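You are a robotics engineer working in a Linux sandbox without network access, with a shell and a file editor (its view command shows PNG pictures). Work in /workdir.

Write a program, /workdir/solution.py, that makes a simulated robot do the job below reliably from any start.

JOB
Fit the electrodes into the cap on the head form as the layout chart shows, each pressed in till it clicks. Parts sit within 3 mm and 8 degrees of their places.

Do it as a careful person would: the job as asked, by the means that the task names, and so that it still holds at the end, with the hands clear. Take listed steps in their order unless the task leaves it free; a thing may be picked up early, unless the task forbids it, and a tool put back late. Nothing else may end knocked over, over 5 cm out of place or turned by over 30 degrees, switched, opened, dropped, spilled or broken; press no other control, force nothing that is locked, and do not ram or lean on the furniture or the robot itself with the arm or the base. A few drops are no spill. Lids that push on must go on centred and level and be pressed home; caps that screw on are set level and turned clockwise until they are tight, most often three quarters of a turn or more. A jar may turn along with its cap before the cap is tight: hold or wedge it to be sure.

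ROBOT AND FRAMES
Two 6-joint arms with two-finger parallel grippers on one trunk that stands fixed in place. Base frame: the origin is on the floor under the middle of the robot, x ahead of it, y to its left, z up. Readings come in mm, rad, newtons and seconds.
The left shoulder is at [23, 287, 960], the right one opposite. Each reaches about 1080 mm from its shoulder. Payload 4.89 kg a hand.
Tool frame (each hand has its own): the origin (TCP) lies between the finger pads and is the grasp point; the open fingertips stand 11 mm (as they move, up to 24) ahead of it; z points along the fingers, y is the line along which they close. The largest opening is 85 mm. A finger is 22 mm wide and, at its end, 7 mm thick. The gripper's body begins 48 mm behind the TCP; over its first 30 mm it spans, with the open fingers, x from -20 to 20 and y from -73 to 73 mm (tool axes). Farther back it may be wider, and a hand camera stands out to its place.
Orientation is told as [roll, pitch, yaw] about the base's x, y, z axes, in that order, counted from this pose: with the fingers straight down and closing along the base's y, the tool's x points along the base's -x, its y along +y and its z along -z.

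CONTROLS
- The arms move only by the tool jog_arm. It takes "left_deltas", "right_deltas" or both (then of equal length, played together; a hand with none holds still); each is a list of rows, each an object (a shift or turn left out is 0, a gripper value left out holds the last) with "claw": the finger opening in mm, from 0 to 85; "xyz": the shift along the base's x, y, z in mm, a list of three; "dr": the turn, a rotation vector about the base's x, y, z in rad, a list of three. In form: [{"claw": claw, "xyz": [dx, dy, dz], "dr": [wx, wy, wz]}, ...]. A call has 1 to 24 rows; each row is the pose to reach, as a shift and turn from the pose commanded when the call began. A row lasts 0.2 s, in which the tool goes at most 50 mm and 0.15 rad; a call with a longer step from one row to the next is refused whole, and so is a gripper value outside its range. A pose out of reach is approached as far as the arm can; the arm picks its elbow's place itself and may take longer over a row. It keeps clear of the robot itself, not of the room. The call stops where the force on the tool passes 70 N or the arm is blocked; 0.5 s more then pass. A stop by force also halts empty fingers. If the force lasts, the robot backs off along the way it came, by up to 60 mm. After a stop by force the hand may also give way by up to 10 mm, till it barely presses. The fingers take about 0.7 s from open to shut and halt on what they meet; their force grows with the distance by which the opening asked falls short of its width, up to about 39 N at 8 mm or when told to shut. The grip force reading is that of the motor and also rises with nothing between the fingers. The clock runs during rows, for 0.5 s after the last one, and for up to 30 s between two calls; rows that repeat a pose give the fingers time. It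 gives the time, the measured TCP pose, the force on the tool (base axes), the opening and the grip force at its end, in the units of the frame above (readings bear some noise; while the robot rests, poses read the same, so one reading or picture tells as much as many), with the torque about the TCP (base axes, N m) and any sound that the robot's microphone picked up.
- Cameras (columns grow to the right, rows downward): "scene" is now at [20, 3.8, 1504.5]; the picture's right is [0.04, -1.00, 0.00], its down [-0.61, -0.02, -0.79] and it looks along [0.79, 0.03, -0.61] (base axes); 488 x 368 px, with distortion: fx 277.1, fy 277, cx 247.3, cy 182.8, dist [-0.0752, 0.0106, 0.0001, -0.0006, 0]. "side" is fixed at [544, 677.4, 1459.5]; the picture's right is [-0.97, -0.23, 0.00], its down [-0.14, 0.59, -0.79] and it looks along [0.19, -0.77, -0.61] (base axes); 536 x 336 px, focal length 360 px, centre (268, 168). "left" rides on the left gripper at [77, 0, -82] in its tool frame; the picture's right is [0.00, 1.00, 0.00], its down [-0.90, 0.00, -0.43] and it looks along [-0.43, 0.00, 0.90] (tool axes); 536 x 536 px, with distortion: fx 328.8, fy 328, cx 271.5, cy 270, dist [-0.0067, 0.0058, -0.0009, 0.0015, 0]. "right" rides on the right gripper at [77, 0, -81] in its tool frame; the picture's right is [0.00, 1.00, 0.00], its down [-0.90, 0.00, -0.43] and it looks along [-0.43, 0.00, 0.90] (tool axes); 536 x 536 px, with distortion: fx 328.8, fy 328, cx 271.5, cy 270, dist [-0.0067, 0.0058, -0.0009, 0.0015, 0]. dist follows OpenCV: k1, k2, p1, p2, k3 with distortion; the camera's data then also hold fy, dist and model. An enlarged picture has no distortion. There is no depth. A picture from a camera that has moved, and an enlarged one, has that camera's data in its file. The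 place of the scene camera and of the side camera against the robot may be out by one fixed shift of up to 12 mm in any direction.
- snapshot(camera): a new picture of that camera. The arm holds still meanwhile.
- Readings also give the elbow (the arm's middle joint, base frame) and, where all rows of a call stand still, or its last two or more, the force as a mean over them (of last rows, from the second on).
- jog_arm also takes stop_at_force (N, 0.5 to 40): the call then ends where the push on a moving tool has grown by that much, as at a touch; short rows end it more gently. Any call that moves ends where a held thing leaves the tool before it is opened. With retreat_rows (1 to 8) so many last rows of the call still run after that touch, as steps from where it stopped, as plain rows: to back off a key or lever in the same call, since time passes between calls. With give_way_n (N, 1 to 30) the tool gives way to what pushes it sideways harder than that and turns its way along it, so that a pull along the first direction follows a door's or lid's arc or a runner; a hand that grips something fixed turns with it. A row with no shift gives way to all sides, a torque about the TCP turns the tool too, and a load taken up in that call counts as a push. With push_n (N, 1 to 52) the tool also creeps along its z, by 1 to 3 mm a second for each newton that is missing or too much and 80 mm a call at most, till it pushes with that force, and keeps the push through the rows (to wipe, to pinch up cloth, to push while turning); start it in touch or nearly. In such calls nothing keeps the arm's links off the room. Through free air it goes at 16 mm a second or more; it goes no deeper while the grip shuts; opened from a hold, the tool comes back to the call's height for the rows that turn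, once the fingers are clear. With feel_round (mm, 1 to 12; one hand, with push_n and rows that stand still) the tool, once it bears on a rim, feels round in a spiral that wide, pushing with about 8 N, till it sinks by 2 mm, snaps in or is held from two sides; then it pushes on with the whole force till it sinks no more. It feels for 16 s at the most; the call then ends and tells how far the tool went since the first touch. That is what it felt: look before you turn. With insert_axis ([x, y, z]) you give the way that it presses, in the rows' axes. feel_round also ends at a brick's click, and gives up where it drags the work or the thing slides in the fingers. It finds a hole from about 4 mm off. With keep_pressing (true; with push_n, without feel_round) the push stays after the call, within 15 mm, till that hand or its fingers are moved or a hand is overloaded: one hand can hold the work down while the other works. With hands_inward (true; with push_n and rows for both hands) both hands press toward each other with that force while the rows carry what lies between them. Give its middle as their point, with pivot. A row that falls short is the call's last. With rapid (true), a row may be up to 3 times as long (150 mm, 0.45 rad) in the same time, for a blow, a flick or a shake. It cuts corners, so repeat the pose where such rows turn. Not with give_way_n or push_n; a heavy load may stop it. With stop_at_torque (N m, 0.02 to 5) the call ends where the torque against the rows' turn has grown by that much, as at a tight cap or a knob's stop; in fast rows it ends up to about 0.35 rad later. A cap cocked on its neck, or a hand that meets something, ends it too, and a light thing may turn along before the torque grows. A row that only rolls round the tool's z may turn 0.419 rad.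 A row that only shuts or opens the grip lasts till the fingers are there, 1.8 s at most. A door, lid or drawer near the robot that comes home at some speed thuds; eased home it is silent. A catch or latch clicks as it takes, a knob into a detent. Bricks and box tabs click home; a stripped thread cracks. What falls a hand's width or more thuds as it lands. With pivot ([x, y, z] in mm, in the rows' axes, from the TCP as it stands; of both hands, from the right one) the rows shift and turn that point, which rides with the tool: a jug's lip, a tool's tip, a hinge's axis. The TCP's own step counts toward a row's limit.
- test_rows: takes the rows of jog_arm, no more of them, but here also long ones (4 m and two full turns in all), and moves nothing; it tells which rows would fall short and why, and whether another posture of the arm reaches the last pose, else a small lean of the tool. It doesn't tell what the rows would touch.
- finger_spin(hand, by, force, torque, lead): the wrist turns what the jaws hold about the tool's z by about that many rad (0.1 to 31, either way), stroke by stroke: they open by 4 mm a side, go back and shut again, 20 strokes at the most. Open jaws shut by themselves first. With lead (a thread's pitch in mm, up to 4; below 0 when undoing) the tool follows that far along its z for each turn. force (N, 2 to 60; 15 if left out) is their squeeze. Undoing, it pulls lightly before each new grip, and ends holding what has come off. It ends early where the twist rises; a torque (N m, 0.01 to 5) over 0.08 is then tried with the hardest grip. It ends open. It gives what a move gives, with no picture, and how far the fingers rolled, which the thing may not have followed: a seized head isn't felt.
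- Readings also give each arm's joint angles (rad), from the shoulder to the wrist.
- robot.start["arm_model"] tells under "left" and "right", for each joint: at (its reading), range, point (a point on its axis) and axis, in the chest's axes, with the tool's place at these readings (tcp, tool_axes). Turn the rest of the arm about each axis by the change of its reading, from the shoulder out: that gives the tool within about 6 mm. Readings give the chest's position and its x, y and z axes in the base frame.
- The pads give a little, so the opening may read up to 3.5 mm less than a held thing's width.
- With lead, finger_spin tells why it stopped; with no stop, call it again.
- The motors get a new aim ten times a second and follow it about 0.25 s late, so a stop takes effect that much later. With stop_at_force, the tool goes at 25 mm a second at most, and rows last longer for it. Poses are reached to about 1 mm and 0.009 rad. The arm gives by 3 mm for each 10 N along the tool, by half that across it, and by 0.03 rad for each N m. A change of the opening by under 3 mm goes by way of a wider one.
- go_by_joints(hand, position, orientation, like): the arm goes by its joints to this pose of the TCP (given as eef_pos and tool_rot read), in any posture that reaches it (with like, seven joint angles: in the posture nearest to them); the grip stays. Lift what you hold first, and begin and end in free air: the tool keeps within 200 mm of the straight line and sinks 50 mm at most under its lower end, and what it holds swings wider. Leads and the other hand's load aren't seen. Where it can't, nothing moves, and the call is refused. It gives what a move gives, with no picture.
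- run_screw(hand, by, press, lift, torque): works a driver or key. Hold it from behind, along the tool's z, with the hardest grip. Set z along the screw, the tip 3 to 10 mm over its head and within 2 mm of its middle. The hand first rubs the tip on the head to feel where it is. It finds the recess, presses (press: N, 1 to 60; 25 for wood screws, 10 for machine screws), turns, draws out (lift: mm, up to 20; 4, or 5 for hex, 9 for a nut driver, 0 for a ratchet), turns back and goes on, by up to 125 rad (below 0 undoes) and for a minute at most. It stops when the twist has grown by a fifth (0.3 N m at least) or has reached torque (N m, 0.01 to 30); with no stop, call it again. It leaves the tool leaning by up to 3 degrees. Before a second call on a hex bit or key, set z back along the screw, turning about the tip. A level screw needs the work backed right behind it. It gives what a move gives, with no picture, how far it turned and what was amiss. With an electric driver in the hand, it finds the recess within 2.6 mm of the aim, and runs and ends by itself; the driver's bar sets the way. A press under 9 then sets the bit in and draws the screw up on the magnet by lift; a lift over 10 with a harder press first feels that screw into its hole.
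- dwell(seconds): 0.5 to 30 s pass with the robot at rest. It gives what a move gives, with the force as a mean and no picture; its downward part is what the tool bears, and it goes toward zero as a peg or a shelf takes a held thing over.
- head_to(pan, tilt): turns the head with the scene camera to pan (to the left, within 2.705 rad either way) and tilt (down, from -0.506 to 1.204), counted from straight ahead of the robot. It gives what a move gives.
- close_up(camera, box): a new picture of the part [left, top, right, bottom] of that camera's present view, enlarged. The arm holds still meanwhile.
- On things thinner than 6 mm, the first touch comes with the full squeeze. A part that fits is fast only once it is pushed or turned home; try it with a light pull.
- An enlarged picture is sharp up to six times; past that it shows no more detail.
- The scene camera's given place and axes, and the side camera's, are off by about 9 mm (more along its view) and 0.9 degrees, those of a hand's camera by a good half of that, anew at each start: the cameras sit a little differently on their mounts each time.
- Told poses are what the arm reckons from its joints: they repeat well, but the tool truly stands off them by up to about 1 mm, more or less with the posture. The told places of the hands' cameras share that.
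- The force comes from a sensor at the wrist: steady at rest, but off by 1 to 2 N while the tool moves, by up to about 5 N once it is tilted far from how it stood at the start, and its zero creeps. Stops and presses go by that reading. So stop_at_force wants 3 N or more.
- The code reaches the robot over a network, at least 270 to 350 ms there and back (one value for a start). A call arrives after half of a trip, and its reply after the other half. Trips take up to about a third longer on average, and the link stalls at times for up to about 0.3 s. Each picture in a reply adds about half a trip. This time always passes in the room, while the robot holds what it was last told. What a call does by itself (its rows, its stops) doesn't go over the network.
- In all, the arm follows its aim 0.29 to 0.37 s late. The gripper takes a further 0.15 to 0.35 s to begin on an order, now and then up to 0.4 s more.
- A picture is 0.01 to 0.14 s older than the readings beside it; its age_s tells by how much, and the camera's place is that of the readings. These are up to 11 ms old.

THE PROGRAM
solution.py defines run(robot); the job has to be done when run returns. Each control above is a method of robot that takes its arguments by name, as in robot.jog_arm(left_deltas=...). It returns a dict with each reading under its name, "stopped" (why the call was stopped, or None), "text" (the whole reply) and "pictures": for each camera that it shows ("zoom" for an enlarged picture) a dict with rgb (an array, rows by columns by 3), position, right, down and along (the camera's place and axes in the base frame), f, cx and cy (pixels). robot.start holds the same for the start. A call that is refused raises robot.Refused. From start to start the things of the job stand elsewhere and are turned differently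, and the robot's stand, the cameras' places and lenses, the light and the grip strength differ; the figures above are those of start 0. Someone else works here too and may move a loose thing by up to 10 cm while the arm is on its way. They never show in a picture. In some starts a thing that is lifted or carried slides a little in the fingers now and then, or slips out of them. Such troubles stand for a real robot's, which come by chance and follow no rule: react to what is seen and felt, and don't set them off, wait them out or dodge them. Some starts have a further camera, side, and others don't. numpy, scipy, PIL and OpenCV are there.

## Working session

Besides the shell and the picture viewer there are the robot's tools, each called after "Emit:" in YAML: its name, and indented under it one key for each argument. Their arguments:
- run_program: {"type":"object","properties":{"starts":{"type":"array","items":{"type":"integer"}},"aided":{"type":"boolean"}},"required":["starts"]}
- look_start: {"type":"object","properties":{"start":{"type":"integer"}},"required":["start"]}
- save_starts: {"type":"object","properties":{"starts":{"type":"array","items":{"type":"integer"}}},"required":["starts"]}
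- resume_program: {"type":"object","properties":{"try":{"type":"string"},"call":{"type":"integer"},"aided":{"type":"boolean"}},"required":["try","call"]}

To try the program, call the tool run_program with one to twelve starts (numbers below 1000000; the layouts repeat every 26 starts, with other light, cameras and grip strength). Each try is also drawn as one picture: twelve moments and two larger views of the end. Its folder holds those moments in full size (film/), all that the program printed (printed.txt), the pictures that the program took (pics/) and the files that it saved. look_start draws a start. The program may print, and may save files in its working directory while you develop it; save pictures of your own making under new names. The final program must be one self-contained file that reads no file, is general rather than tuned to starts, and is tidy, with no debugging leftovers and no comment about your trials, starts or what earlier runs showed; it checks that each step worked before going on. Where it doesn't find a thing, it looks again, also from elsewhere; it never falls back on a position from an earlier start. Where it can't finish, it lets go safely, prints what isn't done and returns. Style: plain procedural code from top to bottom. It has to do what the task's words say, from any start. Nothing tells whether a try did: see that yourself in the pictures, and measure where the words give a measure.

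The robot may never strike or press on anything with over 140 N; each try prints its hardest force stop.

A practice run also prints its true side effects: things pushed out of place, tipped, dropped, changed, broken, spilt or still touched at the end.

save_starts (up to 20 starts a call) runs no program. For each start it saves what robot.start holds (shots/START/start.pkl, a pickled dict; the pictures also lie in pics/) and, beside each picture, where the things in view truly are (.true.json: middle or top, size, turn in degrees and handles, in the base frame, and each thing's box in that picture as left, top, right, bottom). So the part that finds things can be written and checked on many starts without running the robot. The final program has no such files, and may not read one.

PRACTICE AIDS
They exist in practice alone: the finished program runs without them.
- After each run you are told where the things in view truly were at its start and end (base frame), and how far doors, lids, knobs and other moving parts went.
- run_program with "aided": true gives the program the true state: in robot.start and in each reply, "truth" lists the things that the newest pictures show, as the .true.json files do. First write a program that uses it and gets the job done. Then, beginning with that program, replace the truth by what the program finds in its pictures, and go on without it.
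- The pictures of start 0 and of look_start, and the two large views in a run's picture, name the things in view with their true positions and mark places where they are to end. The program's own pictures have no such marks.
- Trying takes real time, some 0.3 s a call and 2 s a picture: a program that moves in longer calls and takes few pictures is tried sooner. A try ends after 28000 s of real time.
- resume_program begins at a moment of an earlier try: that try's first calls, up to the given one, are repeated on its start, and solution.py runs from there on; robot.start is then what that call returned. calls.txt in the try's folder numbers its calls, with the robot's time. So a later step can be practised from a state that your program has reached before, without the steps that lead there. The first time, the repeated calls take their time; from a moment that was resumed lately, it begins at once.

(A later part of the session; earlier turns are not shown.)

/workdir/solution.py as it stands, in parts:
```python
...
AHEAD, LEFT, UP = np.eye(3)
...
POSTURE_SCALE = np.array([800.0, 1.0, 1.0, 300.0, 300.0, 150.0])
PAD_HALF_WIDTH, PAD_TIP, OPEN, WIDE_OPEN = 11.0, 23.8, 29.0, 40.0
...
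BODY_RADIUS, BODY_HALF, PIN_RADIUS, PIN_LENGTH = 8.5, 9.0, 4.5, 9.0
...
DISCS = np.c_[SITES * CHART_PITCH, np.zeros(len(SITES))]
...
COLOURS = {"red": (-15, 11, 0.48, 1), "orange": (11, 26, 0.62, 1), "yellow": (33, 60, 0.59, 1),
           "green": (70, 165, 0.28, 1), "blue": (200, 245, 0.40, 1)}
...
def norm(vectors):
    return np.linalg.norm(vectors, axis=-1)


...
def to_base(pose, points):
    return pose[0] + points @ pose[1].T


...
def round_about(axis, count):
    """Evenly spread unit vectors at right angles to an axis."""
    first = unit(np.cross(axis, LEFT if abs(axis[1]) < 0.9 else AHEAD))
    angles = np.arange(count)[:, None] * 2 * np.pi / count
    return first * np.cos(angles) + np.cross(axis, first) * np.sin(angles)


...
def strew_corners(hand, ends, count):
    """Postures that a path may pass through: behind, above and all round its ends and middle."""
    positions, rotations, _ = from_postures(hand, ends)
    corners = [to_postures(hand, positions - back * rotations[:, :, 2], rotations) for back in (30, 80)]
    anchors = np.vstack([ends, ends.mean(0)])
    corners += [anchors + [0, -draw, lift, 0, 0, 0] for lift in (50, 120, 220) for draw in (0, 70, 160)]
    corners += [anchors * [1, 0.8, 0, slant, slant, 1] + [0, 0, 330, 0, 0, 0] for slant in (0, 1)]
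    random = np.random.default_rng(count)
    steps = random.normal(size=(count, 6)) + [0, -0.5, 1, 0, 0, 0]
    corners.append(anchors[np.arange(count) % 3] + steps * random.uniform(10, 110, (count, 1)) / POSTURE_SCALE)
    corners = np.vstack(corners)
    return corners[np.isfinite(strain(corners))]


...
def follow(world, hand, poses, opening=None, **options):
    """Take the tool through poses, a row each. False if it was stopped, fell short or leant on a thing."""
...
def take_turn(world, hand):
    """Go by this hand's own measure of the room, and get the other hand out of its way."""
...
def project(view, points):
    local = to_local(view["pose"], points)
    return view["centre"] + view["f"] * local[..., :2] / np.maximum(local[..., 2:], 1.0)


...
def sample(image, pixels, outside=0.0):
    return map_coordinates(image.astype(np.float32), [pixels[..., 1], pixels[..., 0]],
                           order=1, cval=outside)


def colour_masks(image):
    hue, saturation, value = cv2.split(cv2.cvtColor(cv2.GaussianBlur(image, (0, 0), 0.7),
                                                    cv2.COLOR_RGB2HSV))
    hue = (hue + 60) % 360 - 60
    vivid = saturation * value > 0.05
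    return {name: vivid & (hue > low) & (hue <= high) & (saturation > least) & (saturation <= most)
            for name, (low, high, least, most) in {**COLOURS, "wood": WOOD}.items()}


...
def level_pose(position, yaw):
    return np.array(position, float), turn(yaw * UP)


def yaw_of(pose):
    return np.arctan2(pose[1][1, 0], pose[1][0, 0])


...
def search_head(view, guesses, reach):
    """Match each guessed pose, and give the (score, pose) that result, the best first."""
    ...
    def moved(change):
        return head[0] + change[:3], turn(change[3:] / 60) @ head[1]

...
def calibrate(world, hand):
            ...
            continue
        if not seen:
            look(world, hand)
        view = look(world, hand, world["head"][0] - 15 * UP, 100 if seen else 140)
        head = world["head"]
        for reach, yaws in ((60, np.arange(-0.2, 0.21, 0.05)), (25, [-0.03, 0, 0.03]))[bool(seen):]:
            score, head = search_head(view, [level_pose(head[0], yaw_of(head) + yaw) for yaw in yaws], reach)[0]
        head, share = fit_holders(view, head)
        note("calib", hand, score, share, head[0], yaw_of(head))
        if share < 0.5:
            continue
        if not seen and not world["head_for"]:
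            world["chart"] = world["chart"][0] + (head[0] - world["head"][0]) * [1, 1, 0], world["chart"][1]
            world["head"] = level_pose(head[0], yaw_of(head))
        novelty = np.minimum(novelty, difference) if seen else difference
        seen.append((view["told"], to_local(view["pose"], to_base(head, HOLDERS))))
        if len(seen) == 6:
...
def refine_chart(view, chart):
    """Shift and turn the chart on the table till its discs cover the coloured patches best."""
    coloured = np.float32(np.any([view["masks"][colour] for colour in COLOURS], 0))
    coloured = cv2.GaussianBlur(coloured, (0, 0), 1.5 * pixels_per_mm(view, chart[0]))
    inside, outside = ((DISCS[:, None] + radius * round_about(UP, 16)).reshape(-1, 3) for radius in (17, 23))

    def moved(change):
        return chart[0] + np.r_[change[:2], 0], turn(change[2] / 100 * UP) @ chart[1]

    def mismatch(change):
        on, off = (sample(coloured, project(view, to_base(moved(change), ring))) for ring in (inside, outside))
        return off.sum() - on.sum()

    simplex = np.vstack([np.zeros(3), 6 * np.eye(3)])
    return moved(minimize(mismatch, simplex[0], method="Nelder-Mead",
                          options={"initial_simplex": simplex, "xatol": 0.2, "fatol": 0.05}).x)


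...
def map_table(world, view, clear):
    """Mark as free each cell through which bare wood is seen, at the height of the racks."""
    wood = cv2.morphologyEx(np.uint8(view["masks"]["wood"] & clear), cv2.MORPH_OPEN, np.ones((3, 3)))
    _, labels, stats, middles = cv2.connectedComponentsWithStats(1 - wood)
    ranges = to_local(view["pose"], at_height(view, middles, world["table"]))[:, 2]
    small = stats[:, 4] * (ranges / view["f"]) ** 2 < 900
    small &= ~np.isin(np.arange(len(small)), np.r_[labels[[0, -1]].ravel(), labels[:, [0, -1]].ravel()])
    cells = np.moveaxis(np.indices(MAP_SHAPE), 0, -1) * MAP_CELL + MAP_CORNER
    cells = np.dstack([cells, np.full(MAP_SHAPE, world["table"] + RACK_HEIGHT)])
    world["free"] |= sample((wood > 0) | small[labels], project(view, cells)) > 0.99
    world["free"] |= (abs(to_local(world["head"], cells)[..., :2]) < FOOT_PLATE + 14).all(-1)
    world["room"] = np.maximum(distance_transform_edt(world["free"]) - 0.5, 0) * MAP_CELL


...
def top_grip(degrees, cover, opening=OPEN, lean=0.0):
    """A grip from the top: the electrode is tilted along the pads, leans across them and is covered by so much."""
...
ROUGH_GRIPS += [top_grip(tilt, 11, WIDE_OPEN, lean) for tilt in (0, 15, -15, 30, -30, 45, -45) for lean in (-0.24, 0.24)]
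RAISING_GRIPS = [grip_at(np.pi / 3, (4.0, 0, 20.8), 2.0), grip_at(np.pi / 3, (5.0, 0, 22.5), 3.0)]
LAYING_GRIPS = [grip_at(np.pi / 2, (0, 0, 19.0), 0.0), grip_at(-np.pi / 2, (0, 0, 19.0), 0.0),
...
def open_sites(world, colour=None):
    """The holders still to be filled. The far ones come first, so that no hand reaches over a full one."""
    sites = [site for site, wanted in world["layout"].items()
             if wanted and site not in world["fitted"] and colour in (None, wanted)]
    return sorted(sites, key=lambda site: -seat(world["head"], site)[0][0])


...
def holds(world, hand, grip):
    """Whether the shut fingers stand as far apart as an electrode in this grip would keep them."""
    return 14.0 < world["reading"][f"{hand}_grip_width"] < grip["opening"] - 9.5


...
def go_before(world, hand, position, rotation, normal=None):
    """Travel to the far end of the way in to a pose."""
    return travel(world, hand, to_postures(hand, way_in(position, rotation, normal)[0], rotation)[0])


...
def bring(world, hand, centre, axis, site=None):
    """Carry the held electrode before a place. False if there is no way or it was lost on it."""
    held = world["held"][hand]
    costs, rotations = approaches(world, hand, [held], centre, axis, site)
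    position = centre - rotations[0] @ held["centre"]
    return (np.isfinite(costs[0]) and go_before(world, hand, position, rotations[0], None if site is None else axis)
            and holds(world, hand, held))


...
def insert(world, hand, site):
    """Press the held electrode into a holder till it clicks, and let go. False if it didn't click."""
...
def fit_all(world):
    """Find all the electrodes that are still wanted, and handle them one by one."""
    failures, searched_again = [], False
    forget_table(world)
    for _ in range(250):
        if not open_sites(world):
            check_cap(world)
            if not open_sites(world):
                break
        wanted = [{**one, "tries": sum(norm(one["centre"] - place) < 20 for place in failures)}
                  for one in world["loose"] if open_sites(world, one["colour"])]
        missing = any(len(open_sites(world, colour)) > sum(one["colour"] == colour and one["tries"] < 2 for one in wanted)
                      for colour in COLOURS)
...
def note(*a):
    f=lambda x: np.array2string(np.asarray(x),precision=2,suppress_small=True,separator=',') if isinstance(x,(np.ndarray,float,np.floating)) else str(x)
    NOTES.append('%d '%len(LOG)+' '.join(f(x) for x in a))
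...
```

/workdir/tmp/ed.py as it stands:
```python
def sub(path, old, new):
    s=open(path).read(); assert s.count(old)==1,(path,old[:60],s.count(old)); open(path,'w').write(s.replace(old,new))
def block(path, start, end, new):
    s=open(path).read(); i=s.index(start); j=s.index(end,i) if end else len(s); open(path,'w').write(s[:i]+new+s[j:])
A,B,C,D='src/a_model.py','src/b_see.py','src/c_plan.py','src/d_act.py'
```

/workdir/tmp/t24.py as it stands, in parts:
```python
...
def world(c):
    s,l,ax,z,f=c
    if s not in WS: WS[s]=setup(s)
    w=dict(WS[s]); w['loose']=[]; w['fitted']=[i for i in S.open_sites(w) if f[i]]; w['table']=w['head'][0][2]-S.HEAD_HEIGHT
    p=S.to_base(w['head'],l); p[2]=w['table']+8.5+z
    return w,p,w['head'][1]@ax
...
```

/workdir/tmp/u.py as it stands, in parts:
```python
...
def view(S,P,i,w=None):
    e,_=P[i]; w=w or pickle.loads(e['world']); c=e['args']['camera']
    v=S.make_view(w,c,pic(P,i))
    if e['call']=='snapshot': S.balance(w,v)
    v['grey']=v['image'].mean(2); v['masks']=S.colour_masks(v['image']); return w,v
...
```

```bash
cd /workdir && cat > tmp/final.sh <<'E'
cd /workdir; cat src/a_model.py src/b_see.py src/c_plan.py src/d_act.py | grep -v '^ *note(' > solution.py; python3 -c "import ast;ast.parse(open('solution.py').read())"
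E
sh tmp/final.sh; wc solution.py; grep -n "note\|print" solution.py; awk 'length>110{print FILENAME":"NR": "length}' solution.py | wc -l; awk 'length>110{print NR": "$0}' solution.py; python -m pyflakes solution.py 2>&1 | head
```

```text
 1532  9175 75771 solution.py
1525:        print(f"Not done: {trouble}.")
1527:        print(f"Not done: no {world['layout'][site]} electrode is in {NAMES[site]}.")
1530:        print(f"Not sure: {silent} of the fitted electrodes were not heard to click.")
1532:        print(f"All {len(world['fitted'])} electrodes are fitted and have clicked.")
19
115:     return max(BODY_HALF * abs(axis[2]) + BODY_RADIUS * level, (BODY_HALF + PIN_LENGTH) * axis[2] + PIN_RADIUS * level)
276:     corners.append(anchors[np.arange(count) % 3] + steps * random.uniform(10, 110, (count, 1)) / POSTURE_SCALE)
502:     """A mask's patches: a picture of their numbers, from 1 on, and their middles and areas with notches filled."""
520:             count, cores = cv2.connectedComponents(np.uint8(distance_transform_edt(labels == number) > 7 * scale))
732:             score, head = search_head(view, [level_pose(head[0], yaw_of(head) + yaw) for yaw in yaws], reach)[0]
801:         on, off = (sample(coloured, project(view, to_base(moved(change), ring))) for ring in (inside, outside))
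948:     shaded = (away < 3) & (likeness > 0.25 * np.median(likeness[core]) + 0.75 * np.percentile(likeness[around], 92))
949:     labels = cv2.connectedComponents(cv2.morphologyEx(np.uint8(core | shaded), cv2.MORPH_OPEN, np.ones((5, 5))))[1]
1040:     """A grip from the top: the electrode is tilted along the pads, leans across them and is covered by so much."""
1050: FITTING_GRIPS = [top_grip(tilt, cover) for tilt in (0, 15, -15, 30, -30, 45, -45, 55, 63) for cover in (14, 10)]
1053: ROUGH_GRIPS += [top_grip(tilt, 11, WIDE_OPEN, lean) for tilt in (0, 15, -15, 30, -30, 45, -45) for lean in (-0.24, 0.24)]
1078:         costs += 4 * ((norm(ways.reshape(-1, 3, 3)[:, 2] - position) < 20) & ((rotations * rotation).sum((1, 2)) > 2.85))
1083:         costs[usable] += np.where((things > 0.5) & (table > 0), 3 * np.exp(-np.maximum(things, 0) / 4), np.inf)
1111:             for hand, head in world["head_for"].items() for rank, site in enumerate(open_sites(world, colour))}
1115:     return min((plan for plan in plans if np.isfinite(plan["cost"])), key=lambda plan: plan["cost"], default=None)
1327:     return (np.isfinite(costs[0]) and go_before(world, hand, position, rotations[0], None if site is None else axis)
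1372:         follow(world, hand, [world["pose"][hand]] * 3, push_n=16, feel_round=5, insert_axis=(-normal).tolist())
1423:     if np.isfinite(costs[0]) and take_turn(world, hand) and go_before(world, hand, position, rotations[0], normal):
1491:         missing = any(len(open_sites(world, colour)) > sum(one["colour"] == colour and one["tries"] < 2 for one in wanted)
python3.13: No module named pyflakes
```

```bash
cd /workdir && python - <<'E'
import sys; sys.path.insert(0,'tmp')
from ed import *
sub(A,'''    return max(BODY_HALF * abs(axis[2]) + BODY_RADIUS * level, (BODY_HALF + PIN_LENGTH) * axis[2] + PIN_RADIUS * level)
''','''    return max(BODY_HALF * abs(axis[2]) + BODY_RADIUS * level,
               (BODY_HALF + PIN_LENGTH) * axis[2] + PIN_RADIUS * level)
''')
sub(A,'''    steps = random.normal(size=(count, 6)) + [0, -0.5, 1, 0, 0, 0]
    corners.append(anchors[np.arange(count) % 3] + steps * random.uniform(10, 110, (count, 1)) / POSTURE_SCALE)
''','''    steps = (random.normal(size=(count, 6)) + [0, -0.5, 1, 0, 0, 0]) * random.uniform(10, 110, (count, 1))
    corners.append(anchors[np.arange(count) % 3] + steps / POSTURE_SCALE)
''')
sub(B,'''def colour_masks(image):''','''def despeckle(mask, size=3):
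    return cv2.morphologyEx(np.uint8(mask), cv2.MORPH_OPEN, np.ones((size, size)))


def colour_masks(image):''')
sub(B,'''    """A mask's patches: a picture of their numbers, from 1 on, and their middles and areas with notches filled."""
    count, labels = cv2.connectedComponents(cv2.morphologyEx(np.uint8(mask), cv2.MORPH_OPEN, np.ones((3, 3))))
''','''    """A picture of a mask's patches, numbered from 1, and their middles and areas with notches filled."""
    count, labels = cv2.connectedComponents(despeckle(mask))
''')
sub(B,'''            count, cores = cv2.connectedComponents(np.uint8(distance_transform_edt(labels == number) > 7 * scale))
''','''            depth = distance_transform_edt(labels == number) / scale
            count, cores = cv2.connectedComponents(np.uint8(depth > 7))
''')
sub(B,'''            score, head = search_head(view, [level_pose(head[0], yaw_of(head) + yaw) for yaw in yaws], reach)[0]
''','''            guesses = [level_pose(head[0], yaw_of(head) + yaw) for yaw in yaws]
            _, head = search_head(view, guesses, reach)[0]
''')
sub(B,'''note("calib", hand, score, share,''','''note("calib", hand, share,''')
sub(B,'''        on, off = (sample(coloured, project(view, to_base(moved(change), ring))) for ring in (inside, outside))
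''','''        on, off = (sample(coloured, project(view, to_base(moved(change), ring))) for ring in rings)
''')
sub(B,'''    inside, outside = ((DISCS[:, None] + radius * round_about(UP, 16)).reshape(-1, 3) for radius in (17, 23))
''','''    rings = [(DISCS[:, None] + radius * round_about(UP, 16)).reshape(-1, 3) for radius in (17, 23)]
''')
sub(B,'''    wood = cv2.morphologyEx(np.uint8(view["masks"]["wood"] & clear), cv2.MORPH_OPEN, np.ones((3, 3)))
''','''    wood = despeckle(view["masks"]["wood"] & clear)
''')
sub(B,'''    shaded = (away < 3) & (likeness > 0.25 * np.median(likeness[core]) + 0.75 * np.percentile(likeness[around], 92))
    labels = cv2.connectedComponents(cv2.morphologyEx(np.uint8(core | shaded), cv2.MORPH_OPEN, np.ones((5, 5))))[1]
''','''    least = 0.25 * np.median(likeness[core]) + 0.75 * np.percentile(likeness[around], 92)
    shaded = (away < 3) & (likeness > least)
    labels = cv2.connectedComponents(despeckle(core | shaded, 5))[1]
''')
sub(C,'''    """A grip from the top: the electrode is tilted along the pads, leans across them and is covered by so much."""''',
'''    """A grip from the top. The electrode is tilted along the pads, leans across them and is so far covered."""''')
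block(C,'FITTING_GRIPS = [','RAISING_GRIPS =','''FITTING_GRIPS = [top_grip(tilt, cover)
                 for tilt in (0, 15, -15, 30, -30, 45, -45, 55, 63) for cover in (14, 10)]
ROUGH_GRIPS = [top_grip(tilt, cover, WIDE_OPEN)
               for tilt in (0, 15, -15, 28, -28, 40, -40, 50, -48, 58, 65) for cover in (15, 13)]
ROUGH_GRIPS += [top_grip(tilt, 11, WIDE_OPEN, lean)
                for tilt in (0, 15, -15, 30, -30, 45, -45) for lean in (-0.24, 0.24)]
''')
sub(C,'''        costs += 4 * ((norm(ways.reshape(-1, 3, 3)[:, 2] - position) < 20) & ((rotations * rotation).sum((1, 2)) > 2.85))
''','''        turned_alike = (rotations * rotation).sum((1, 2)) > 1 + 2 * np.cos(0.4)
        costs += 4 * (turned_alike & (norm(ways.reshape(-1, 3, 3)[:, 2] - position) < 20))
''')
sub(C,'''        costs[usable] += np.where((things > 0.5) & (table > 0), 3 * np.exp(-np.maximum(things, 0) / 4), np.inf)
''','''        tightness = 3 * np.exp(-np.maximum(things, 0) / 4)
        costs[usable] += np.where((things > 0.5) & (table > 0), tightness, np.inf)
''')
sub(C,'''            for hand, head in world["head_for"].items() for rank, site in enumerate(open_sites(world, colour))}
''','''            for hand, head in world["head_for"].items()
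            for rank, site in enumerate(open_sites(world, colour))}
''')
sub(C,'''    return min((plan for plan in plans if np.isfinite(plan["cost"])), key=lambda plan: plan["cost"], default=None)
''','''    possible = (plan for plan in plans if np.isfinite(plan["cost"]))
    return min(possible, key=lambda plan: plan["cost"], default=None)
''')
sub(D,'''    position = centre - rotations[0] @ held["centre"]
    return (np.isfinite(costs[0]) and go_before(world, hand, position, rotations[0], None if site is None else axis)
            and holds(world, hand, held))
''','''    position, normal = centre - rotations[0] @ held["centre"], None if site is None else axis
    return (np.isfinite(costs[0]) and go_before(world, hand, position, rotations[0], normal)
            and holds(world, hand, held))
''')
sub(D,'''        follow(world, hand, [world["pose"][hand]] * 3, push_n=16, feel_round=5, insert_axis=(-normal).tolist())
''','''        follow(world, hand, [world["pose"][hand]] * 3,
               push_n=16, feel_round=5, insert_axis=(-normal).tolist())
''')
sub(D,'''    if np.isfinite(costs[0]) and take_turn(world, hand) and go_before(world, hand, position, rotations[0], normal):
''','''    if (np.isfinite(costs[0]) and take_turn(world, hand)
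            and go_before(world, hand, position, rotations[0], normal)):
''')
sub(D,'''        missing = any(len(open_sites(world, colour)) > sum(one["colour"] == colour and one["tries"] < 2 for one in wanted)
                      for colour in COLOURS)
''','''        at_hand = [one["colour"] for one in wanted if one["tries"] < 2]
        missing = any(len(open_sites(world, colour)) > at_hand.count(colour) for colour in COLOURS)
''')
sub(D,'''    for _ in range(250):''','''    for _ in range(350):''')
E
sh tmp/final.sh; awk 'length>110{print NR": "$0}' solution.py; python - <<'E'
import ast,collections,re
src=open('/workdir/solution.py').read(); t=ast.parse(src)
names=collections.Counter(n.id for n in ast.walk(t) if isinstance(n,ast.Name) and isinstance(n.ctx,ast.Load))
for n in t.body:
    if isinstance(n,ast.FunctionDef):
        if not names[n.name]: print('unused fn',n.name)
        st={m.id for m in ast.walk(n) if isinstance(m,ast.Name) and isinstance(m.ctx,ast.Store)}|{a.arg for a in n.args.args}; ld={m.id for m in ast.walk(n) if isinstance(m,ast.Name) and isinstance(m.ctx,ast.Load)}
        if st-ld-{'_'}: print(n.name,st-ld-{'_'})
    elif isinstance(n,ast.Assign):
        for m in ast.walk(n):
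            if isinstance(m,ast.Name) and isinstance(m.ctx,ast.Store) and not names[m.id]: print('unused',m.id)
    elif isinstance(n,(ast.Import,ast.ImportFrom)):
        for a in n.names:
            if not names[a.asname or a.name]: print('unused import',a.name)
import builtins
defined={n.name for n in ast.walk(t) if isinstance(n,ast.FunctionDef)}|{m.id for m in ast.walk(t) if isinstance(m,ast.Name) and isinstance(m.ctx,ast.Store)}|{a.arg for a in ast.walk(t) if isinstance(a,ast.arg)}|{a.asname or a.name for a in ast.walk(t) if isinstance(a,ast.alias)}|set(dir(builtins))
print('undefined',set(names)-defined)
E
```

```text
1048:     """A grip from the top. The electrode is tilted along the pads, leans across them and is so far covered."""
unused fn run
undefined {'refusal'}
```

```bash
cd /workdir && python - <<'E'
import sys; sys.path.insert(0,'tmp')
from ed import *
sub(C,'''"""A grip from the top. The electrode is tilted along the pads, leans across them and is so far covered."""''','''"""A grip over so much of an electrode's top, which is tilted along the pads and may lean across."""''')
E
sh tmp/final.sh; cp -r src tmp/src_019; cp solution.py tmp/final_019.py; python -c "import solution"
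```

```text
(no output)
```

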